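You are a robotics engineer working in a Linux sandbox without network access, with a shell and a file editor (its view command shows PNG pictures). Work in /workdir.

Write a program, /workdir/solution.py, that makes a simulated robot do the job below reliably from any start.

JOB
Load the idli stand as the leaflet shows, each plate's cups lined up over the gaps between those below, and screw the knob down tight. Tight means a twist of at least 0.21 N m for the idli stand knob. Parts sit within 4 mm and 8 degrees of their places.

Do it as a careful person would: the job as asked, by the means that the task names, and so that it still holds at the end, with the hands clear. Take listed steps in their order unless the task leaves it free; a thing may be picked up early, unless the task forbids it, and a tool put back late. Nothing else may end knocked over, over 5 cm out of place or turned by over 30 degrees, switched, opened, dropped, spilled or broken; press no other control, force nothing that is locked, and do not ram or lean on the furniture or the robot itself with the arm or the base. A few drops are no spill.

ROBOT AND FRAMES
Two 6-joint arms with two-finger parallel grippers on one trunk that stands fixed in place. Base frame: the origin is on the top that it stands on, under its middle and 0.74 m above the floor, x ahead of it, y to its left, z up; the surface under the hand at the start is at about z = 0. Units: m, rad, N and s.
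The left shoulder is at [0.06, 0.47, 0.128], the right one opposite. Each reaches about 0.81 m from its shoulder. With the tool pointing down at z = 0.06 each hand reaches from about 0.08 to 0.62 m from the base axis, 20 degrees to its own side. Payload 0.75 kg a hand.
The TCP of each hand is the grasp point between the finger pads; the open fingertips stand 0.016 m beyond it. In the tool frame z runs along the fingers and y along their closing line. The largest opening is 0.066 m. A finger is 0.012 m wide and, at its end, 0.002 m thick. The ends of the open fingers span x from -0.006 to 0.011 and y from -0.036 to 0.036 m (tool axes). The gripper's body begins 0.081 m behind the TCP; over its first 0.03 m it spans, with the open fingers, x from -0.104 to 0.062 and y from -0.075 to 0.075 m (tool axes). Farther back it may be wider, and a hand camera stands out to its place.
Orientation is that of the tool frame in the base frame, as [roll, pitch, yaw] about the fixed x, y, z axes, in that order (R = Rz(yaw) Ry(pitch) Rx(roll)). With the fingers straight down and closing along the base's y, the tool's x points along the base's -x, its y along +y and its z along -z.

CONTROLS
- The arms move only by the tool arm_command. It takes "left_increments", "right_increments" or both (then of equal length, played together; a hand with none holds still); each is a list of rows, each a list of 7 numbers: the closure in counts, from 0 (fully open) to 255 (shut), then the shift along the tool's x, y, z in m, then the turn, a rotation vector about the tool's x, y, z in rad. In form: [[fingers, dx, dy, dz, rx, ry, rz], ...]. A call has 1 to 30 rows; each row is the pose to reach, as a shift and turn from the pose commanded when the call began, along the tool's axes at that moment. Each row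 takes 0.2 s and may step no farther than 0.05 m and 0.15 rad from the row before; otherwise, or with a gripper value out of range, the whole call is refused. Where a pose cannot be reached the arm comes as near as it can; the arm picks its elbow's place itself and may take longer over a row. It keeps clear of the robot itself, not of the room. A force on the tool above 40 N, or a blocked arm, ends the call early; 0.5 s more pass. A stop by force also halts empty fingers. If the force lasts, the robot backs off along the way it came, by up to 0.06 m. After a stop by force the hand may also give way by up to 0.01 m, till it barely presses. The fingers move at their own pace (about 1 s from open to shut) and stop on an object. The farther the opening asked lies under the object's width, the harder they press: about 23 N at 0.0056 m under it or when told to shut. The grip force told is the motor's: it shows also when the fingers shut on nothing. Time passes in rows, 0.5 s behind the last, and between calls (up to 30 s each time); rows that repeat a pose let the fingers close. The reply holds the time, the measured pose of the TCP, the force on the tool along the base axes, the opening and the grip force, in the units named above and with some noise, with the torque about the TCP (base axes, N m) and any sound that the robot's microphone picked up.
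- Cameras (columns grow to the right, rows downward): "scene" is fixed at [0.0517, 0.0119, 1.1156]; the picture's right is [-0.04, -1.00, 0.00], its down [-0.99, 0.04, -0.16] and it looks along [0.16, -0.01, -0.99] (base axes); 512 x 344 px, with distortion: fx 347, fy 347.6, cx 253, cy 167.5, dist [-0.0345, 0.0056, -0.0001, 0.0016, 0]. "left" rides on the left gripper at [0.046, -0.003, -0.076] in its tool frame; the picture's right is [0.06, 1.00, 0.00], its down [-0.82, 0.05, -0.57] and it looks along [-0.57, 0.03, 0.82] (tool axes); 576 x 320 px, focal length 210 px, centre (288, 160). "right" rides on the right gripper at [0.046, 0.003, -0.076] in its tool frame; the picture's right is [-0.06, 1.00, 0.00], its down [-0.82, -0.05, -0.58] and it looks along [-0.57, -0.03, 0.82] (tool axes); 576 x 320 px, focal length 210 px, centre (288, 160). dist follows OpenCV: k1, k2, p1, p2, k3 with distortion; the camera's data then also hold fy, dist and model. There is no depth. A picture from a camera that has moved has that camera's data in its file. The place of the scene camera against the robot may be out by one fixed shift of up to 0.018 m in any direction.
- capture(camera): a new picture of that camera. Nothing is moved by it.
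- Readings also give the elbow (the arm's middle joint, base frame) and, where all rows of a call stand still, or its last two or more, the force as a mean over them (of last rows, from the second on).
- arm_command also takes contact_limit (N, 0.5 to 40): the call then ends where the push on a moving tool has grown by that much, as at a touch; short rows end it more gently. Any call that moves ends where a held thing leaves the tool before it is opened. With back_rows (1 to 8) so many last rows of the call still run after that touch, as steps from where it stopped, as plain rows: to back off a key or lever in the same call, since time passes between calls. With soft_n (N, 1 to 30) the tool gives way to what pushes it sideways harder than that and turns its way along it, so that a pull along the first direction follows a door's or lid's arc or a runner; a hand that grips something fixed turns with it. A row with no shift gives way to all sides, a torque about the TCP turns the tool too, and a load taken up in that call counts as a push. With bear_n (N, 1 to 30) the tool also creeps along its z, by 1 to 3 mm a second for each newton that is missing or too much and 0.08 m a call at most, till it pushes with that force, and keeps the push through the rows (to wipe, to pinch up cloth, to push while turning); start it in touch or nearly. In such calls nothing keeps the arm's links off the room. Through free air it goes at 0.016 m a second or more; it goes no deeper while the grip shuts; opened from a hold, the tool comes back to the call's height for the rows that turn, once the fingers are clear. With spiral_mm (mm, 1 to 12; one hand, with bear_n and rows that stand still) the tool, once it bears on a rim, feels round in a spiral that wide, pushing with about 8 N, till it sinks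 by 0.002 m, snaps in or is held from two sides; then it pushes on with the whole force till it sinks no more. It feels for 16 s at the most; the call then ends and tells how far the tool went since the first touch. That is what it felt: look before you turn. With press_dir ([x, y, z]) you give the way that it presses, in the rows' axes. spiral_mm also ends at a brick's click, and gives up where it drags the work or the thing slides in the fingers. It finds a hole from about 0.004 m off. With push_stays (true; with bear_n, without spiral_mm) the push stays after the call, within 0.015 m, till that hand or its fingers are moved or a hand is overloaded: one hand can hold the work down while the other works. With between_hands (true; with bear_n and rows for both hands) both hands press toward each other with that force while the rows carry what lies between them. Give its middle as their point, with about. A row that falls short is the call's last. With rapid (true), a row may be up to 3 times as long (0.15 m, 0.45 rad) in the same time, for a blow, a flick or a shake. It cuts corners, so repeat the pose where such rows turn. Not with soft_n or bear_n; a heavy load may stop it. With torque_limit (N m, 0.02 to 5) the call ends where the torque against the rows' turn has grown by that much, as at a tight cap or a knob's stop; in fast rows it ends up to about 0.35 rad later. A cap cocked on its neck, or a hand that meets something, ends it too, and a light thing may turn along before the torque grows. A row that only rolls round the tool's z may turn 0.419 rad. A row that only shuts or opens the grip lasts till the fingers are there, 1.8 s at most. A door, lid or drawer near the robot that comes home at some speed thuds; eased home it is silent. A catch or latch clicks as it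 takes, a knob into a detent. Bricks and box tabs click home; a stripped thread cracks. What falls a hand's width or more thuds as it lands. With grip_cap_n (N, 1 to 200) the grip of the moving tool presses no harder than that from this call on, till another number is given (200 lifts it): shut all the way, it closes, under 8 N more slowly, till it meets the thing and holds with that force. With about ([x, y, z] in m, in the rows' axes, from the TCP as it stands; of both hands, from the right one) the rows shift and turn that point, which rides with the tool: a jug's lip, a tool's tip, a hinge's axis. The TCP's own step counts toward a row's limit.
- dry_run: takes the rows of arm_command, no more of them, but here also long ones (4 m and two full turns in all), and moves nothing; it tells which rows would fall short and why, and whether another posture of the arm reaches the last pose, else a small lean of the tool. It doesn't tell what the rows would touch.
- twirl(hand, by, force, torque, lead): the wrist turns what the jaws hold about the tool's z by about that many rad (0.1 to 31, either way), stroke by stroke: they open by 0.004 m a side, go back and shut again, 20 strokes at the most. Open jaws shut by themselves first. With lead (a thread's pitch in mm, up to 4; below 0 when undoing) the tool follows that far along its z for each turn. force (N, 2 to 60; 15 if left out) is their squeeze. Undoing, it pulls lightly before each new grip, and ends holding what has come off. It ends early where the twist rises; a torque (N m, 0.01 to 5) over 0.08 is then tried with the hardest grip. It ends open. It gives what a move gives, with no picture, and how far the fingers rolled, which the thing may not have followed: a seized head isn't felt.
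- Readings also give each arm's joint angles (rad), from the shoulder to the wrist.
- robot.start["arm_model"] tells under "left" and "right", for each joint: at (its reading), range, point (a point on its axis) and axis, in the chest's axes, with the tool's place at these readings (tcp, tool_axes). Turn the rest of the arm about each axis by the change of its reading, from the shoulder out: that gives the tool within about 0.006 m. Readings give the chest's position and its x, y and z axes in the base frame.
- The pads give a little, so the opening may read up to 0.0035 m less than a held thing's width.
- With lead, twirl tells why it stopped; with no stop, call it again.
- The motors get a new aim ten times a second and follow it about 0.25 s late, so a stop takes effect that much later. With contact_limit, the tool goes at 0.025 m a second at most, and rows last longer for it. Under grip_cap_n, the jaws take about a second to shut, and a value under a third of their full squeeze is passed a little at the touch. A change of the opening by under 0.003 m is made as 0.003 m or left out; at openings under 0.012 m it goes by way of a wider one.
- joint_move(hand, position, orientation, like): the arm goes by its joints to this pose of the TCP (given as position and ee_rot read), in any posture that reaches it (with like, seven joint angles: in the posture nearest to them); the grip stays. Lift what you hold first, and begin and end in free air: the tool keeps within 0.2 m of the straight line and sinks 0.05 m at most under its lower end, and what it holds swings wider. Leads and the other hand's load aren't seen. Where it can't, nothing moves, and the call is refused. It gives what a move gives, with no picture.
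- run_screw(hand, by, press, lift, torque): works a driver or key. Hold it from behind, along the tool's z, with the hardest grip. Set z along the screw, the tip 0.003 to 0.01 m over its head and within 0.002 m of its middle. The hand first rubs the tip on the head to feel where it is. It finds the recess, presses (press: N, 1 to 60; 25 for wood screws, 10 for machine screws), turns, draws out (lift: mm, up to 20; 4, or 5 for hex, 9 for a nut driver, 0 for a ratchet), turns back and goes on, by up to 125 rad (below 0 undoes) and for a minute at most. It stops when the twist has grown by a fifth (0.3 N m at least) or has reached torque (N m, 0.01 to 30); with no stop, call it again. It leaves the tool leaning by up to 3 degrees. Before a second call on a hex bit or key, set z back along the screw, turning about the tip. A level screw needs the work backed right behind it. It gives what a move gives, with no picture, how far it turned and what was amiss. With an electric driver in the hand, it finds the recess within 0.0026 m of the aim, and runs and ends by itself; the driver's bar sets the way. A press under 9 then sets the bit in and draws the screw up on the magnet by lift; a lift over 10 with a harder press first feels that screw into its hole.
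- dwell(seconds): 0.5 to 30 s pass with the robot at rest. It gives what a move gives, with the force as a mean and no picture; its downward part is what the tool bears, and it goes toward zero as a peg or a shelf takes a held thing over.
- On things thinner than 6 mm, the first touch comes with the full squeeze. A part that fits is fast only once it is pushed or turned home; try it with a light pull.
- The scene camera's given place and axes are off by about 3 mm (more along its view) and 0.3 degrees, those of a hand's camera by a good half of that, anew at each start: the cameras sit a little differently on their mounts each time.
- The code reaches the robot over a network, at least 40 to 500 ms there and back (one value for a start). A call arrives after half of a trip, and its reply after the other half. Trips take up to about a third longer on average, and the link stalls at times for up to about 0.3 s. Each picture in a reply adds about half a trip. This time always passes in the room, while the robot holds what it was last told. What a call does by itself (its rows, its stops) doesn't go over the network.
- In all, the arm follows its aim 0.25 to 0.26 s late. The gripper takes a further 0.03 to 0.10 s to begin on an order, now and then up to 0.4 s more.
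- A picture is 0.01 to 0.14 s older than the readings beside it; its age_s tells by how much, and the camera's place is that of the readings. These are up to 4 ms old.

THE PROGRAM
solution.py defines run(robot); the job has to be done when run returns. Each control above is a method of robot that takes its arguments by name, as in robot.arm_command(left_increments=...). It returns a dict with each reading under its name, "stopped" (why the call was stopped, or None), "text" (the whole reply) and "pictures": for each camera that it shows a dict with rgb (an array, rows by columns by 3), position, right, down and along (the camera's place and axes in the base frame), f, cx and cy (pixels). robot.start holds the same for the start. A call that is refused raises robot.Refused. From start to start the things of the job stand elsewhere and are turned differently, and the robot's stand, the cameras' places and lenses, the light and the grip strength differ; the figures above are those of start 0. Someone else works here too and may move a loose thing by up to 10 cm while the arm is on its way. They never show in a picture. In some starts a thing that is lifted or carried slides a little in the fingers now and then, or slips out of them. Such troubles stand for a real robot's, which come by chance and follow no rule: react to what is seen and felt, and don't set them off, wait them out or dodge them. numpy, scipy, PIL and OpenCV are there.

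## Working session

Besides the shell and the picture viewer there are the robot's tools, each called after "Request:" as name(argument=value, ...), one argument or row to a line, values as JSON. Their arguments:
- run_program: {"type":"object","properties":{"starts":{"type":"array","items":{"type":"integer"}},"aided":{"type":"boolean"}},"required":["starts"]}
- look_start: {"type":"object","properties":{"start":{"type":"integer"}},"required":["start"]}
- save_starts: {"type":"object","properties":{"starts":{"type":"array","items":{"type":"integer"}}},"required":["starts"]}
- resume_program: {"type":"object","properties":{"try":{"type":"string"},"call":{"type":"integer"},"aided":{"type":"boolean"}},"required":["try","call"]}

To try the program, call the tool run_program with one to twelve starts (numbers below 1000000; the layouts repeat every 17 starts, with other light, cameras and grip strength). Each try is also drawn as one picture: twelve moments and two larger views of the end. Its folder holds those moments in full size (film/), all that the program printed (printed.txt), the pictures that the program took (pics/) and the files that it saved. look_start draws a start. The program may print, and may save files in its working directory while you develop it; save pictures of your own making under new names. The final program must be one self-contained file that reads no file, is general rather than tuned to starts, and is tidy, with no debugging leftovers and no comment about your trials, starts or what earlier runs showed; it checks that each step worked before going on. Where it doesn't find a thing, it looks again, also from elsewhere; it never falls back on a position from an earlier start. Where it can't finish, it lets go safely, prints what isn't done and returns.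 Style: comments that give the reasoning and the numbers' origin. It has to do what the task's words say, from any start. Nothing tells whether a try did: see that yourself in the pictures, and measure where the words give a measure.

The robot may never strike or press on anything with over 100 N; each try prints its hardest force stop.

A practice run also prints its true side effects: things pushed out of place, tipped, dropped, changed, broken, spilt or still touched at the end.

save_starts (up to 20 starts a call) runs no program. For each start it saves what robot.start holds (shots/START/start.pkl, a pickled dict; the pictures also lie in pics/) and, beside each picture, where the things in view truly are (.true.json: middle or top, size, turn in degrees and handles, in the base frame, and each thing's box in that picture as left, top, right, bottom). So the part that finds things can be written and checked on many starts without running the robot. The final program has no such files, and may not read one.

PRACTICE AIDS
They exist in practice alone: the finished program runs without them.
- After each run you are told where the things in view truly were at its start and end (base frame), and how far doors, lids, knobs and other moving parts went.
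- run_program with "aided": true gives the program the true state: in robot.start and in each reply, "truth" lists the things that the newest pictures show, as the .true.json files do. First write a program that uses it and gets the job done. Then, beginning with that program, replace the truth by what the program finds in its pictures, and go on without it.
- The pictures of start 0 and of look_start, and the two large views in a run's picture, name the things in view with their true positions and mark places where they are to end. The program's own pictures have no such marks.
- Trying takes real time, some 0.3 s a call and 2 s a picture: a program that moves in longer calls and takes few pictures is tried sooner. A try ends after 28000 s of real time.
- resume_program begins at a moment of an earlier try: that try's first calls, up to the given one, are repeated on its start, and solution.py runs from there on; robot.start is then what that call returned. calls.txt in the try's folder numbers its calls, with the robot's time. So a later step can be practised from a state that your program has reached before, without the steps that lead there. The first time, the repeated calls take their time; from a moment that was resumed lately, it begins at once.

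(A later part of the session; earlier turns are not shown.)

```bash
cd /workdir; ls; ls src dev runs; wc -l src/*; cat src/a_geom.py src/b_see.py
```

```text
__pycache__
dev
pics
runs
shots
solution.py
src
start0
v
dev:
base0.py
build.sh
fingers.py
fit0.py
jt.py
jt2.py
lib.py
mont.py
ov.py
sheet.py
show.py
t1.py
t10.py
t11.py
t12.py
t13.py
t14.py
t2.py
t3.py
t4.py
t5.py
t6.py
t7.py
t8.py
t9.py
wrap.py
x1.py

runs:
002_start1
003_start0
004_start0
005_start0
006_start0
006_start12
006_start9
007_start16
008_start16
009_start16
010_start16
011_start16
012_start16

src:
a_geom.py
b_see.py
c_arm.py
d_find.py
e_plan.py
f_job.py
  160 src/a_geom.py
  288 src/b_see.py
  147 src/c_arm.py
   70 src/d_find.py
   88 src/e_plan.py
  233 src/f_job.py
  986 total
import cv2
import numpy as np

MM = 1e-3
DEG = np.pi / 180
UP = np.array([0.0, 0.0, 1.0])
QUARTER = np.pi / 2

# ---------------------------------------------------------------- the parts
# Sizes measured in close-up pictures. A part's frame lies on its axis, at the
# level where it would touch the table.
HEIGHT = {"spacer": 17 * MM, "collar": 9 * MM, "plate": 27 * MM, "knob": 26 * MM, "stand": 162 * MM}
RADIUS = {"spacer": 9.5 * MM, "collar": 14.2 * MM, "plate": 83 * MM, "knob": 16.4 * MM, "stand": 60.3 * MM}
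HUB_RADIUS = 10 * MM
SHEET = 14 * MM           # top of a plate's sheet, and of the batter
CUP_RING, CUP_RADIUS = 46.6 * MM, 28.5 * MM
BORE, CHAMFER = 4.3 * MM, 1.0 * MM
FOOT = 3.6 * MM           # thickness of the stand's disc
ROD_RADIUS, THREAD_RADIUS, THREAD_LENGTH = 3.7 * MM, 4.0 * MM, 14 * MM


# ----------------------------------------------------------------- geometry
def turn(vector):
    return cv2.Rodrigues(np.asarray(vector, float))[0]


def turn_vector(matrix):
    sine = 0.5 * np.array([matrix[2, 1] - matrix[1, 2], matrix[0, 2] - matrix[2, 0], matrix[1, 0] - matrix[0, 1]])
    size = np.linalg.norm(sine)
    return sine * np.arctan2(size, (np.trace(matrix) - 1) / 2) / max(size, 1e-12)


def frame(position=(0, 0, 0), axes=None):
    pose = np.eye(4)
    pose[:3, 3] = position
    if axes is not None:
        pose[:3, :3] = axes
    return pose


def twist(six):
    """Pose from a shift and a rotation vector."""
    return frame(six[:3], turn(six[3:]))


def spin(axis, angle):
    return frame(axes=turn(np.eye(3)[axis] * angle))


def inverse(pose):
    return frame(-pose[:3, :3].T @ pose[:3, 3], pose[:3, :3].T)


def squared_up(pose):
    """The nearest pose with exactly square axes; rounding errors would otherwise grow from step to step."""
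    left, _, right = np.linalg.svd(pose[:3, :3])
    return frame(pose[:3, 3], left @ right)


def carry(pose, points):
    return points @ pose[:3, :3].T + pose[:3, 3]


def shifted(pose, shift):
    return frame(shift) @ pose


def adjoint(pose):
    """Takes a small twist given in `pose`'s frame into the frame that `pose` is given in."""
    out = np.zeros((6, 6))
    out[:3, :3] = out[3:, 3:] = pose[:3, :3]
    out[:3, 3:] = np.cross(pose[:3, 3], pose[:3, :3].T).T
    return out


def wrap(angle, period=2 * np.pi):
    return (angle + period / 2) % period - period / 2


def unit(angle):
    angle = np.asarray(angle, float)
    return np.stack([np.cos(angle), np.sin(angle), 0 * angle], -1)


def attitude(heading, lean):
    """Tool axes with the fingers leaning from straight down toward `heading`, the camera behind them."""
    return (spin(2, heading) @ spin(1, np.pi - lean))[:3, :3]


def read_pose(reply, side):
    roll, pitch, yaw = reply[side + "_ee_rot"]
    return frame(reply[side + "_position"]) @ spin(2, yaw) @ spin(1, pitch) @ spin(0, roll)


def camera_pose(picture):
    axes = np.column_stack([picture["right"], picture["down"], picture["along"]])
    return squared_up(frame(picture["position"], axes))


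# --------------------------------------------------------------- arm model
class Chain:
    """Kinematics of one arm: as its motors read it, and as it truly is for given error terms."""

    AXES = (2, 1, 1, 2, 1, 2)
    # Spreads of the error terms. The joints' zero offsets make up the stated
    # 2 to 6 degrees; the mount's spread is the stated one.
    SPREAD = np.concatenate([
        [0.012, 0.012, 0.015, 0.03, 0.03, 0.03],          # joint zeros
        [0.003] * 3 + [0.008] * 3,                        # foot of the arm
        ([0.0004] * 3 + [0.0015] * 3) * 5,                # links
        [0.0015] * 3 + [0.004] * 3,                       # camera mount
        [0.02] * 4,                                       # sag under its own weight, rad per m of lever
        [0.01] * 4,                                       # more sag under a plate
    ])

    def __init__(self, start, side):
        model = start["arm_model"][side]
        points = np.array(model["point"]) + start["chest position"]
        tcp = np.array(model["tcp"]) + start["chest position"]
        self.shoulder = points[1]
        self.upper = np.linalg.norm(points[3] - points[1])
        self.fore = np.linalg.norm(points[5] - points[3])
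        self.hand = np.linalg.norm(tcp - points[5])
        self.mount = inverse(read_pose(start, side)) @ camera_pose(start["pictures"][side])

    def joints(self, pose):
        """Bearing, upper arm's slope, elbow's bend (0 is straight), forearm roll, wrist bend, hand roll."""
        to_wrist = pose[:3, 3] - self.hand * pose[:3, 2] - self.shoulder
        span = np.linalg.norm(to_wrist)
        cosine = (span ** 2 - self.upper ** 2 - self.fore ** 2) / (2 * self.upper * self.fore)
        elbow = np.arccos(np.clip(cosine, -1, 1))
        bearing = np.arctan2(to_wrist[1], to_wrist[0])
        slope = np.arccos(to_wrist[2] / span) - np.arctan2(self.fore * np.sin(elbow),
                                                           self.upper + self.fore * np.cos(elbow))
        wrist = (turn(UP * bearing) @ turn([0, slope + elbow, 0])).T @ pose[:3, :3]
        return np.array([bearing, slope, elbow, np.arctan2(wrist[1, 2], wrist[0, 2]),
                         np.arccos(np.clip(wrist[2, 2], -1, 1)), np.arctan2(wrist[2, 1], -wrist[2, 0])])

    def links(self, angles, faults=np.zeros((6, 6))):
        """The frame ahead of each joint, then the tool's."""
        pose, out = frame(self.shoulder), []
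        for axis, angle, fault, length in zip(self.AXES, angles, faults, (0, self.upper, self.fore, 0, 0, self.hand)):
            out.append(pose @ twist(fault))
            pose = out[-1] @ spin(axis, angle) @ frame(UP * length)
        return out + [pose]

    def true(self, read, errors, load):
        """True tool and camera poses for a read pose, and the camera's twist (base frame) per error term."""
        angles = self.joints(read)
        weight_at = read[:3, 3] - 0.1 * read[:3, 2]
        levers = np.zeros((6, 8))
        for j, link in enumerate(self.links(angles)[1:5], 1):
            for k, point in ((j - 1, weight_at), (j + 3, read[:3, 3])):
                levers[j, k] = -np.cross(link[:3, self.AXES[j]], point - link[:3, 3])[2]
        levers[:, 4:] *= load
        links = self.links(angles + errors[:6] + levers @ errors[48:], errors[6:42].reshape(6, 6))
        camera = links[6] @ self.mount @ twist(errors[42:48])
        moves = [adjoint(link) for link in links[:6]]
        by_joint = np.column_stack([move[:, 3 + axis] for move, axis in zip(moves, self.AXES)])
        return links[6], camera, np.hstack([by_joint, *moves, adjoint(camera), by_joint @ levers])


# ----------------------------------------------------------------- pictures
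# Corners of one finger in the tool frame: x, distance outward from its pad, z.
FINGER = np.array([[-4.5, 0, 16.5], [8, 0, 16.5], [-4.5, 3, 16.5], [8, 3, 16.5], [29, 0, -50], [27, 16, -45],
                   [-18, 0, -66], [-18, 25, -66], [36, 0, -66], [36, 25, -60]]) * MM


class View:
    """One picture of a hand camera, with the pose that the motors read for it."""

    def __init__(self, picture, side, chain, width, load):
        self.side, self.load = side, load
        self.read = camera_pose(picture) @ inverse(chain.mount)
        self.focal = picture["f"]
        self.centre = np.array([picture["cx"], picture["cy"]]) - 0.5
        # The square root evens out the grain between dark and bright areas.
        self.colour = cv2.GaussianBlur(np.sqrt(picture["rgb"].astype(np.float32) / 255), (0, 0), 0.6)
        self.gray = self.colour.mean(axis=2)
        self.red = 2 * (self.colour[..., 0] - self.colour[..., 1])
        self.free = np.zeros(self.gray.shape, np.uint8)
        self.free[3:-3, 3:-3] = 1
        for sign in (-1, 1):
            corners = (FINGER + [0, width / 2, 0]) * [1, sign, 1]
            pixels = self.project(carry(inverse(chain.mount), corners)).astype(np.int32)
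            cv2.fillConvexPoly(self.free, cv2.convexHull(pixels), 0)
        self.free = cv2.erode(self.free, np.ones((7, 7), np.uint8))
        self.blinds = []     # discs that hide what is behind them: (pose in the camera's frame, radius)

    def project(self, points):
        pixels = points[..., :2] / np.maximum(points[..., 2:], 5 * MM) * self.focal + self.centre
        return np.clip(pixels, -1e4, 1e4)

    def sees(self, points):
        pixels = self.project(points)
        seen = (points[..., 2] > 0.02) & (sample(self.free, pixels, cv2.INTER_NEAREST) > 0)
        for disc, radius in self.blinds:
            middle, normal = disc[:3, 3], disc[:3, 2]
            share = (middle @ normal) / (points @ normal + 1e-9)
            inside = np.linalg.norm(points * share[..., None] - middle, axis=-1) < radius
            seen &= ~(inside & (share > 0) & (share < 1) & (abs((points - middle) @ normal) > 6 * MM))
        return seen


def sample(image, pixels, how=cv2.INTER_LINEAR):
    grid = pixels.astype(np.float32).reshape(-1, pixels.shape[-2], 2)
    return cv2.remap(image, grid, None, how).reshape(pixels.shape[:-1] + image.shape[2:])


def outline(kind, eye, focal, bare_from=0.0):
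    """Points on the edges that a part shows to an eye: rows of place, direction, outward direction, polarity.

    Polarity 1 means brighter inside, -1 darker inside, 0 either way.
    """
    rows = []

    def circle(radius, z, polarity, half=0, at=(0, 0, 0)):
        to_eye = eye - at - UP * z
        count = int(np.clip(2 * np.pi * radius * focal / np.linalg.norm(to_eye) / 3.5, 10, 56))
        out = unit(np.arctan2(to_eye[1], to_eye[0]) + (np.arange(count) + 0.5) * 2 * np.pi / count)
        out = out[half * (out @ to_eye - radius) >= 0]      # half: 1 the near side, -1 the far side
        rows.append(np.column_stack([out * radius + at + UP * z, np.cross(UP, out), out, np.full(len(out), polarity)]))

    def flanks(radius, low, high, polarity):
        away = np.hypot(eye[0], eye[1])
        if away < 2 * radius or high <= low:
            return
        count = int(np.clip((high - low) * away * focal / np.sum((eye - UP * high) ** 2) / 3.5, 2, 24))
        for sign in (-1, 1):
            out = unit(np.arctan2(eye[1], eye[0]) + sign * np.arccos(radius / away))
            rows.append(np.array([[*(out * radius + UP * z), *UP, *out, polarity]
                                  for z in np.linspace(low, high, count)]))

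    def bore(top):
        circle(BORE + CHAMFER, top, -1, 1)
        circle(BORE, top - CHAMFER, -1, -1)

    radius, top = RADIUS[kind], HEIGHT[kind]
    close = np.linalg.norm(eye - UP * top) < 0.2     # from farther off the small edges blur into each other
    if kind == "plate":
        for cup in unit(np.arange(4) * QUARTER):
            circle(CUP_RADIUS, SHEET, 1, at=cup * CUP_RING)
        circle(radius, SHEET, 1, -1)
        if close:
            bore(top)
            circle(HUB_RADIUS, top, 0, -1)
            flanks(HUB_RADIUS, SHEET + 2 * MM, top - 2 * MM, 0)
    elif kind == "stand":
        if bare_from < 20 * MM:
            circle(radius, FOOT, 1)
        flanks(THREAD_RADIUS, max(bare_from, top - THREAD_LENGTH) + MM, top - 2 * MM, 0)
        flanks(ROD_RADIUS, max(bare_from + 6 * MM, top - 0.07), top - THREAD_LENGTH - 3 * MM, 0)
    elif kind == "knob":
        # Six lobes; this is their mean radius, and that of the flat top.
        circle(14.8 * MM, top - 1.5 * MM, 1, -1)
        circle(15.3 * MM, 9.5 * MM, 1, 1)
        flanks(15.8 * MM, 11 * MM, top - 4 * MM, 1)
    else:
        circle(radius, top, 1, -1)
        circle(radius - 0.2 * MM, top, 1, 1)
        if close:
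            bore(top)
            flanks(radius, 2 * MM, top - 2 * MM, 0)
            circle(radius, 0, 0, 1)
    return np.vstack(rows) if rows else np.zeros((0, 10))


class Contour:
    """A part's outline laid over a picture, for a pose given in the camera's frame."""

    def __init__(self, view, kind, pose, bare_from=0.0):
        self.view, self.kind, self.pose = view, kind, pose
        self.image = view.red if kind == "knob" else view.gray
        rows = outline(kind, inverse(pose)[:3, 3], view.focal, bare_from)
        self.total = len(rows)
        self.rows = rows[view.sees(carry(pose, rows[:, :3]))] if len(rows) else rows
        self.support = 0.0

    def lay(self, motion):
        """Pixels, outward normals, and the pixels moved along those per unit of twist."""
        pose = self.pose @ twist(motion)
        points = carry(pose, self.rows[:, :3])
        pixels = self.view.project(points)
        along, out = (self.view.project(points + 1e-5 * self.rows[:, k:k + 3] @ pose[:3, :3].T) - pixels for k in (3, 6))
        normals = along[:, ::-1] * [1, -1] / (np.linalg.norm(along, axis=1, keepdims=True) + 1e-12)
        normals *= np.sign(np.sum(normals * out, axis=1, keepdims=True))
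        slope = np.column_stack([normals, -np.sum(normals * points[:, :2], axis=1) / points[:, 2]])
        slope = slope * self.view.focal / points[:, 2:] @ pose[:3, :3]
        return pixels, normals, np.hstack([slope, np.cross(self.rows[:, :3], slope)])

    def steps(self, pixels, normals, half):
        """Brightness step across each edge point, signed so that the expected one is positive."""
        step = sample(self.image, pixels - half * normals) - sample(self.image, pixels + half * normals)
        return np.where(self.rows[:, 9] == 0, abs(step), step * self.rows[:, 9])

    def best_shift(self, reach):
        """The shift in the picture, up to `reach` pixels, at which most of the outline meets an edge."""
        pixels, normals, _ = self.lay(np.zeros(6))
        ticks = np.arange(-np.ceil(reach), np.ceil(reach) + 1)
        shifts = np.stack(np.meshgrid(ticks, ticks), -1).reshape(-1, 1, 2)
        # Capped, so that one glaring edge cannot outvote many faint ones.
        scores = np.tanh(self.steps(pixels + shifts, normals, 1.2) / 0.1).mean(axis=1)
        scores -= 0.1 * np.sum(shifts[:, 0] ** 2, axis=1) / reach ** 2
        return shifts[scores.argmax(), 0], scores.max()

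    def edges(self, pixels, normals, reach):
        """Distance along each normal to the best edge within `reach` pixels, and whether there is one."""
        ticks = np.arange(-reach - 0.5, reach + 0.6, 0.5)
        steps = self.steps(pixels + ticks[:, None, None] * normals, normals, 0.8)
        peaks = (steps[1:-1] >= steps[:-2]) & (steps[1:-1] > steps[2:]) & (steps[1:-1] > 0.018)
        rank = peaks * np.sqrt(abs(steps[1:-1])) * np.exp(-(ticks[1:-1, None] / reach) ** 2)
        best, index = rank.argmax(axis=0) + 1, np.arange(len(pixels))
        before, peak, after = (steps[best + k, index] for k in (-1, 0, 1))
        fine = np.clip(0.25 * (before - after) / np.minimum(before - 2 * peak + after, -1e-6), -0.25, 0.25)
        return ticks[best] + fine, rank.max(axis=0) > 0


def align(contours, prior):
    """Twists that bring the contours onto the picture's edges, given their joint covariance.

    Returns the twists and their covariance, and leaves with each contour the
    share of its points that found an edge.
    """
    count = len(contours)
    motion, stiffness = np.zeros((count, 6)), np.linalg.inv(prior)
    shifts = []
    for k, contour in enumerate(contours):
        slopes = contour.lay(motion[k])[2]
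        spread = np.sqrt(np.einsum("ni,ij,nj->n", slopes, prior[6 * k:6 * k + 6, 6 * k:6 * k + 6], slopes).max())
        shifts.append(contour.best_shift(np.clip(2.5 * spread, 2, 28))[0])
    for reach, tolerance in ((3, 2.0), (3, 1.2), (2, 0.8), (2, 0.7), (1.5, 0.7)):
        targets = []
        for k, contour in enumerate(contours):
            pixels, normals, _ = contour.lay(motion[k])
            distance, found = contour.edges(pixels + shifts[k], normals, reach)
            targets.append((pixels + shifts[k] + normals * distance[:, None], found))
            contour.support = np.mean(found & (abs(distance) < 1.0))
        for step in range(3):
            information, pull = stiffness.copy(), -stiffness @ motion.ravel()
            for k, (contour, (target, found)) in enumerate(zip(contours, targets)):
                pixels, normals, slopes = contour.lay(motion[k])
                miss = np.sum((target - pixels) * normals, axis=1)
                # One pixel per point: three times the scatter, as the errors along an edge go together.
                weight = found / (1 + (miss / (tolerance + (0 if step else np.linalg.norm(shifts[k])))) ** 2)
                if contour.kind == "knob":
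                    weight = weight / 4
                information[6 * k:6 * k + 6, 6 * k:6 * k + 6] += slopes.T @ (slopes * weight[:, None])
                pull[6 * k:6 * k + 6] += slopes.T @ (weight * miss)
            motion += np.linalg.solve(information, pull).reshape(count, 6)
        shifts = np.zeros((count, 2))
    return motion.ravel(), np.linalg.inv(information)


# ---------------------------------------------------------------- the world
class Thing:
    def __init__(self, kind, index):
        self.kind, self.index = kind, index     # index: where its x, y, z and yaw stand in the state
        self.bare_from = 0.0                    # for the stand: the height from which its rod shows


class World:
    """Kalman filter over both arms' error terms and the places of the things.

    The read pose of a hand is degrees off, but in a way that a few constant
    terms describe. Every picture of things of known size on the flat table
    refines those terms along with the places.
    """

    NEEDED = {"plate": 0.5, "stand": 0.4, "spacer": 0.5, "collar": 0.5, "knob": 0.35}   # share of an outline

    def __init__(self, chains):
        self.chains, size = chains, len(Chain.SPREAD)
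        self.terms = {side: slice(k * size, (k + 1) * size) for k, side in enumerate(chains)}
        self.mean = np.zeros(size * len(chains))
        self.cov = np.diag(np.tile(Chain.SPREAD, len(chains)) ** 2)
        self.things = []

    def add(self, kind, place, spread, on=None):
        """Enters a thing at x, y, z, yaw; with `on`, its x and y go with those of that thing."""
        size = len(self.mean)
        grow = np.vstack([np.eye(size), np.zeros((4, size))])
        if on:
            grow[size:size + 2, on.index:on.index + 2] = np.eye(2)
        self.mean = np.r_[self.mean, place]
        self.cov = grow @ self.cov @ grow.T
        self.cov[size:, size:] += np.diag(np.square(spread))
        self.things.append(Thing(kind, size))
        return self.things[-1]

    def loosen(self, things, spread):
        """Allows for the things having moved, together, by about this x, y, z and yaw."""
        for axis, amount in enumerate(spread):
            where = [thing.index + axis for thing in things]
            self.cov[np.ix_(where, where)] += amount ** 2

    def place(self, thing):
        return self.mean[thing.index:thing.index + 3].copy()

    def yaw(self, thing):
        return self.mean[thing.index + 3]

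    def pose(self, thing):
        return frame(self.place(thing), turn(UP * self.yaw(thing)))

    def all(self, kind):
        return [thing for thing in self.things if thing.kind == kind]

    def true(self, side, read, load):
        return self.chains[side].true(read, self.mean[self.terms[side]], load)

    def camera(self, view):
        return self.true(view.side, view.read, view.load)[1]

    def observe(self, view, things=None):
        """Takes in a picture. Returns the things that it confirms, and those that it should show but doesn't."""
        _, camera, by_term = self.true(view.side, view.read, view.load)
        things, missed, entries = self.things if things is None else things, [], []
        for thing in things:
            pose = inverse(camera) @ self.pose(thing)
            contour = Contour(view, thing.kind, pose, thing.bare_from)
            height = (inverse(pose)[2, 3] - SHEET) / np.linalg.norm(pose[:3, 3])
            # Far or grazing views add bias rather than knowledge.
            if (len(contour.rows) >= max(8, 0.3 * contour.total) and np.linalg.norm(pose[:3, 3]) < 0.6
                    and (height > 0.2 or thing.kind == "stand")):
                entries.append((thing, contour))
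        while entries:
            gain = np.zeros((6 * len(entries), len(self.mean)))
            by_camera = np.vstack([-adjoint(inverse(contour.pose)) for _, contour in entries])
            gain[:, self.terms[view.side]] = by_camera @ adjoint(inverse(camera)) @ by_term
            for k, (thing, _) in enumerate(entries):
                gain[6 * k:6 * k + 3, thing.index:thing.index + 3] = self.pose(thing)[:3, :3].T
                gain[6 * k + 5, thing.index + 3] = 1
            # What the terms leave unexplained in a camera's pose, and the bias of one outline's fit.
            stray = np.diag(np.repeat([0.25 * MM, 0.0012], 3) ** 2)
            bias = np.diag(np.tile(np.repeat([0.2 * MM, 0.002], 3), len(entries)) ** 2)
            prior = gain @ self.cov @ gain.T + by_camera @ stray @ by_camera.T + bias
            motion, posterior = align([contour for _, contour in entries], prior)
            worst = min(entries, key=lambda entry: entry[1].support - self.NEEDED[entry[0].kind])
            if worst[1].support < self.NEEDED[worst[0].kind]:
                entries.remove(worst)
                missed.append(worst[0])
                continue
            blend = np.linalg.solve(prior, gain @ self.cov).T
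            self.mean = self.mean + blend @ motion
            self.cov = self.cov - blend @ (prior - posterior) @ blend.T
            self.cov = (self.cov + self.cov.T) / 2
            break
        return [thing for thing, _ in entries], missed
```

```bash
cd /workdir; cat src/c_arm.py src/d_find.py
```

```text
# ----------------------------------------------------------------- the arms
class Mishap(Exception):
    """A step did not work out. The job takes a fresh look and goes on from what it finds."""


class Arm:
    """Moves one hand to true poses. Commands and readings are in the motors' terms; the world translates."""

    FULL_OPENING = 0.066
    # How far a command must lead each joint, going up and going down in angle, before
    # friction lets it follow (rad). Gravity makes the two unequal. The values are on
    # the low side, so as not to overshoot; every small step corrects them.
    LEAD = {1: np.array([1, -3, -1, 3, 2, 3]) * 1e-3, -1: np.array([-1.5, -34, -12, -4, -7, -4]) * 1e-3}
    SLACK = np.array([0.8, 2.5, 4, 6, 6, 6]) * 1e-3          # a joint is not reversed for less: it jitters as much
    MORE_LEAD = np.array([5, 28, 14, 14, 10, 12]) * 1e-3     # the most that friction adds to that in any posture

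    def __init__(self, robot, side, world):
        self.robot, self.side, self.world, self.chain = robot, side, world, world.chains[side]
        self.reply = robot.start
        self.opening = self.FULL_OPENING
        self.lead, self.way = dict(self.LEAD), np.ones(6)
        self.held = None     # the kind of part in the fingers
        self.grip = None     # and its pose in the camera's frame
        self.aim = self.read
        self.regain()

    @property
    def read(self):
        return read_pose(self.reply, self.side)

    @property
    def width(self):
        return self.reply[self.side + "_width"]

    @property
    def load(self):
        return float(self.held == "plate")

    @property
    def tool(self):
        return self.world.true(self.side, self.read, self.load)[0]

    @property
    def camera(self):
        return self.world.true(self.side, self.read, self.load)[1]

    def to_read(self, tool):
        """The reading at which the tool truly has this pose."""
        read = tool
        for _ in range(4):
            read = read @ inverse(self.world.true(self.side, read, self.load)[0]) @ tool
        return read

    def regain(self):
        """Rows count from the commanded pose, which is unknown after a stop. An absolute move sets it anew."""
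        self.aim = self.read
        try:
            self.reply = self.robot.joint_move(hand=self.side, position=self.reply[self.side + "_position"],
                                               orientation=self.reply[self.side + "_ee_rot"],
                                               like=self.reply[self.side + "_joint angles"])
        except self.robot.Refused:
            pass     # then the reading is the best guess, good to about a centimetre

    def play(self, poses, **options):
        counts = int(round(255 * (1 - self.opening / self.FULL_OPENING)))
        for first in range(0, len(poses), 30):
            steps = [inverse(self.aim) @ pose for pose in poses[first:first + 30]]
            rows = [[counts, *map(float, step[:3, 3]), *map(float, turn_vector(step[:3, :3]))] for step in steps]
            self.reply = self.robot.arm_command(**{self.side + "_increments": rows}, **options)
            self.aim = squared_up(self.aim @ steps[-1])
            # Friction leaves the tool up to 3 cm off its command; more means that it has fallen short.
            if self.reply["stopped"] or np.linalg.norm((self.read - self.aim)[:3, 3]) > 0.05:
                reason = self.reply["stopped"] or "it fell short"
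                self.regain()
                raise Mishap(f"the {self.side} arm stopped: {reason}")

    def fingers(self, opening):
        self.opening = opening
        self.play([self.aim] * 3)

    def path(self, start, goal, polar=False):
        """Rows from one pose to another: straight, or swung round the shoulder so as to keep clear of it."""
        hub = frame(self.chain.shoulder)
        bearings = [polar * np.arctan2(*(pose[:3, 3] - self.chain.shoulder)[1::-1]) for pose in (start, goal)]
        first, last = (spin(2, -bearing) @ inverse(hub) @ pose for bearing, pose in zip(bearings, (start, goal)))
        shift, rotation = (last - first)[:3, 3], turn_vector(last[:3, :3] @ first[:3, :3].T)
        swing = bearings[1] - bearings[0]
        length = np.hypot(np.linalg.norm(shift), swing * max(first[0, 3], last[0, 3]))
        # Rows may be 0.05 m and 0.15 rad long, of which the friction's lead takes up to a third.
        # The ends are eased, which makes the middle rows 1.57 times the mean.
        count = int(1.57 * max(length / 0.028, (np.linalg.norm(rotation) + abs(swing)) / 0.1)) + 1
        return [hub @ spin(2, bearings[0] + share * swing)
                @ frame(first[:3, 3] + share * shift, turn(share * rotation) @ first[:3, :3])
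                for share in (1 - np.cos(np.pi * np.arange(1, count + 1) / count)) / 2]

    def follow(self, poses):
        """Goes through read poses, each joint commanded past its goal by the lag that friction gives it."""
        at, rows = self.chain.joints(self.read), [self.aim]
        for pose in poses:
            want = self.chain.joints(pose)
            self.way = np.where(wrap(want - at) * self.way < -self.SLACK, -self.way, self.way)
            at = np.where(wrap(want - at) * self.way > 0, want, at)
            row = self.chain.links(want + np.where(self.way > 0, self.lead[1], self.lead[-1]))[6]
            step = inverse(rows[-1]) @ row
            fits = np.linalg.norm(step[:3, 3]) < 0.048 and np.linalg.norm(turn_vector(step[:3, :3])) < 0.145
            rows += [row] if fits else self.path(rows[-1], row)
        self.play(rows[1:] + rows[-1:] * 2)     # two rows at rest let the arm catch up

    def move(self, *tools, polar=False):
        """Goes through true tool poses in free air, to within some millimetres."""
        poses = [self.read]
        for tool in tools:
            poses += self.path(poses[-1], self.to_read(tool), polar)
        self.lead = dict(self.LEAD)
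        self.follow(poses[1:])

    def step(self, tool):
        """A short move that also learns the friction here, and so ends within about a millimetre."""
        goal = self.to_read(tool)
        want = self.chain.joints(goal)
        need = wrap(want - self.chain.joints(self.read))
        self.follow(self.path(self.read, goal))
        left = wrap(want - self.chain.joints(self.read))
        for sign, usual in self.LEAD.items():
            # Half of what is left over is learnt, the rest being jitter. The bound keeps the lead
            # from winding up against something that blocks the tool.
            lead = self.lead[sign] + 0.5 * left * (self.way == sign) * (need * sign > 0)
            self.lead[sign] = usual + np.clip(lead - usual, -self.MORE_LEAD, self.MORE_LEAD)

    def settle(self, tool, across=0.8 * MM, along=1.2 * MM, tries=8):
        """Steps until the tool is this near its goal sideways and in height. Tells whether it got there."""
        for _ in range(tries):
            self.step(tool)
            miss = (self.tool - tool)[:3, 3]
            if np.hypot(*miss[:2]) < across and abs(miss[2]) < along:
                return True
        return False

    def look(self):
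        picture = self.robot.capture(camera=self.side)["pictures"][self.side]
        view = View(picture, self.side, self.chain, self.width, self.load)
        if self.held:
            view.blinds.append((self.grip @ frame(UP * SHEET), RADIUS["plate"] + 3 * MM) if self.load else
                               (frame(carry(self.grip, UP * HEIGHT[self.held] / 2)), RADIUS[self.held] + 6 * MM))
        return view


# ------------------------------------------------------------ finding things
class Chart:
    """A picture redrawn as seen from straight above, on a grid that covers what the hands can reach."""

    PITCH = 1.5 * MM
    X, Y = np.meshgrid(np.arange(-0.06, 0.64, PITCH), np.arange(-0.72, 0.72, PITCH))
    # The circles by which a part is found: its height, then each one's radius and whether it is brighter inside.
    RINGS = {"plate": (SHEET, [(CUP_RADIUS, 1)]),
             "stand": (FOOT, [(RADIUS["stand"], 1)]),
             "knob": (20 * MM, [(15.5 * MM, 1)]),
             "collar": (HEIGHT["collar"], [(RADIUS["collar"], 0.65), (BORE + CHAMFER / 2, -0.35)]),
             "spacer": (HEIGHT["spacer"], [(RADIUS["spacer"], 0.6), (BORE + CHAMFER / 2, -0.4)])}

    def __init__(self, view, camera, height, image):
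        ground = np.dstack([self.X, self.Y, np.full_like(self.X, height)]).astype(np.float32)
        points = carry(inverse(camera).astype(np.float32), ground)
        self.image = sample(image, view.project(points))
        # Lower than about 35 degrees over the table, a spacer's bore no longer shows.
        steep = np.hypot(self.X - camera[0, 3], self.Y - camera[1, 3]) < 1.45 * (camera[2, 3] - height)
        self.valid = (view.sees(points) & steep).astype(np.float32)

    @classmethod
    def place(cls, index):
        return np.array([cls.X.flat[index], cls.Y.flat[index], 0.0])

    @classmethod
    def within(cls, place, radius):
        return np.hypot(cls.X - place[0], cls.Y - place[1]) < radius

    def rings(self, rings):
        """At each cell: how strongly the rings about it are edges of the right sign, and how much of them is seen."""
        slopes = np.dstack([cv2.Sobel(self.image, -1, *order) for order in ((1, 0), (0, 1))]) / 8
        # An edge counts by its direction once it is clear of the grain: the steel is dim from one side, glaring from another.
        slopes *= (self.valid / (np.linalg.norm(slopes, axis=2) + 0.015))[..., None]
        half = int(max(radius for radius, _ in rings) / self.PITCH) + 4
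        offsets = np.dstack(np.meshgrid(*[np.arange(-half, half + 1.0)] * 2))
        span = np.linalg.norm(offsets, axis=2)
        bands = [np.exp(-0.5 * ((span - radius / self.PITCH) / 0.9) ** 2) for radius, _ in rings]
        kernel = sum(weight * band / band.sum() for band, (_, weight) in zip(bands, rings))
        score = sum(cv2.filter2D(slopes[..., k], -1, -kernel * offsets[..., k] / np.maximum(span, 1)) for k in (0, 1))
        return score, cv2.filter2D(self.valid, -1, abs(kernel))


def likeness(world, views, kind):
    """How much each cell looks like the middle of such a part over all views, from 0 to about 0.7, and its yaw."""
    height, rings = Chart.RINGS[kind]
    score, seen = np.sum([Chart(view, world.camera(view), height, view.red if kind == "knob" else view.gray).rings(rings)
                          for view in views], axis=0)
    if kind != "plate":
        return score / (seen + 0.5), np.zeros_like(score)
    # Four cups in a square. Before the camera is calibrated each may be some millimetres off.
    score, yaws = cv2.dilate(score, np.ones((3, 3), np.uint8)), np.arange(0, 90, 5) * DEG
    totals = []
    for yaw in yaws:
        cups = np.round(unit(yaw + np.arange(4) * QUARTER)[:, 1::-1] * CUP_RING / Chart.PITCH).astype(int)
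        found, shown = (sum(np.roll(layer, cup, (0, 1)) for cup in cups) for layer in (score, seen))
        totals.append(found / np.maximum(shown + 0.5, 3.5))
    return np.max(totals, axis=0), yaws[np.argmax(totals, axis=0)]


def clutter(world, views):
    """Cells that no view shows as bare table: the leaflet, the parts, and whatever is out of sight."""
    least = np.full(Chart.X.shape, np.inf)
    for view in views:
        chart = Chart(view, world.camera(view), 0.0, view.gray)
        table = np.percentile(chart.image[chart.valid > 0], 35)     # most of any view is the dark table
        least = np.minimum(least, np.where(chart.valid > 0, cv2.blur(chart.image, (5, 5)) / table, np.inf))
    return least
```

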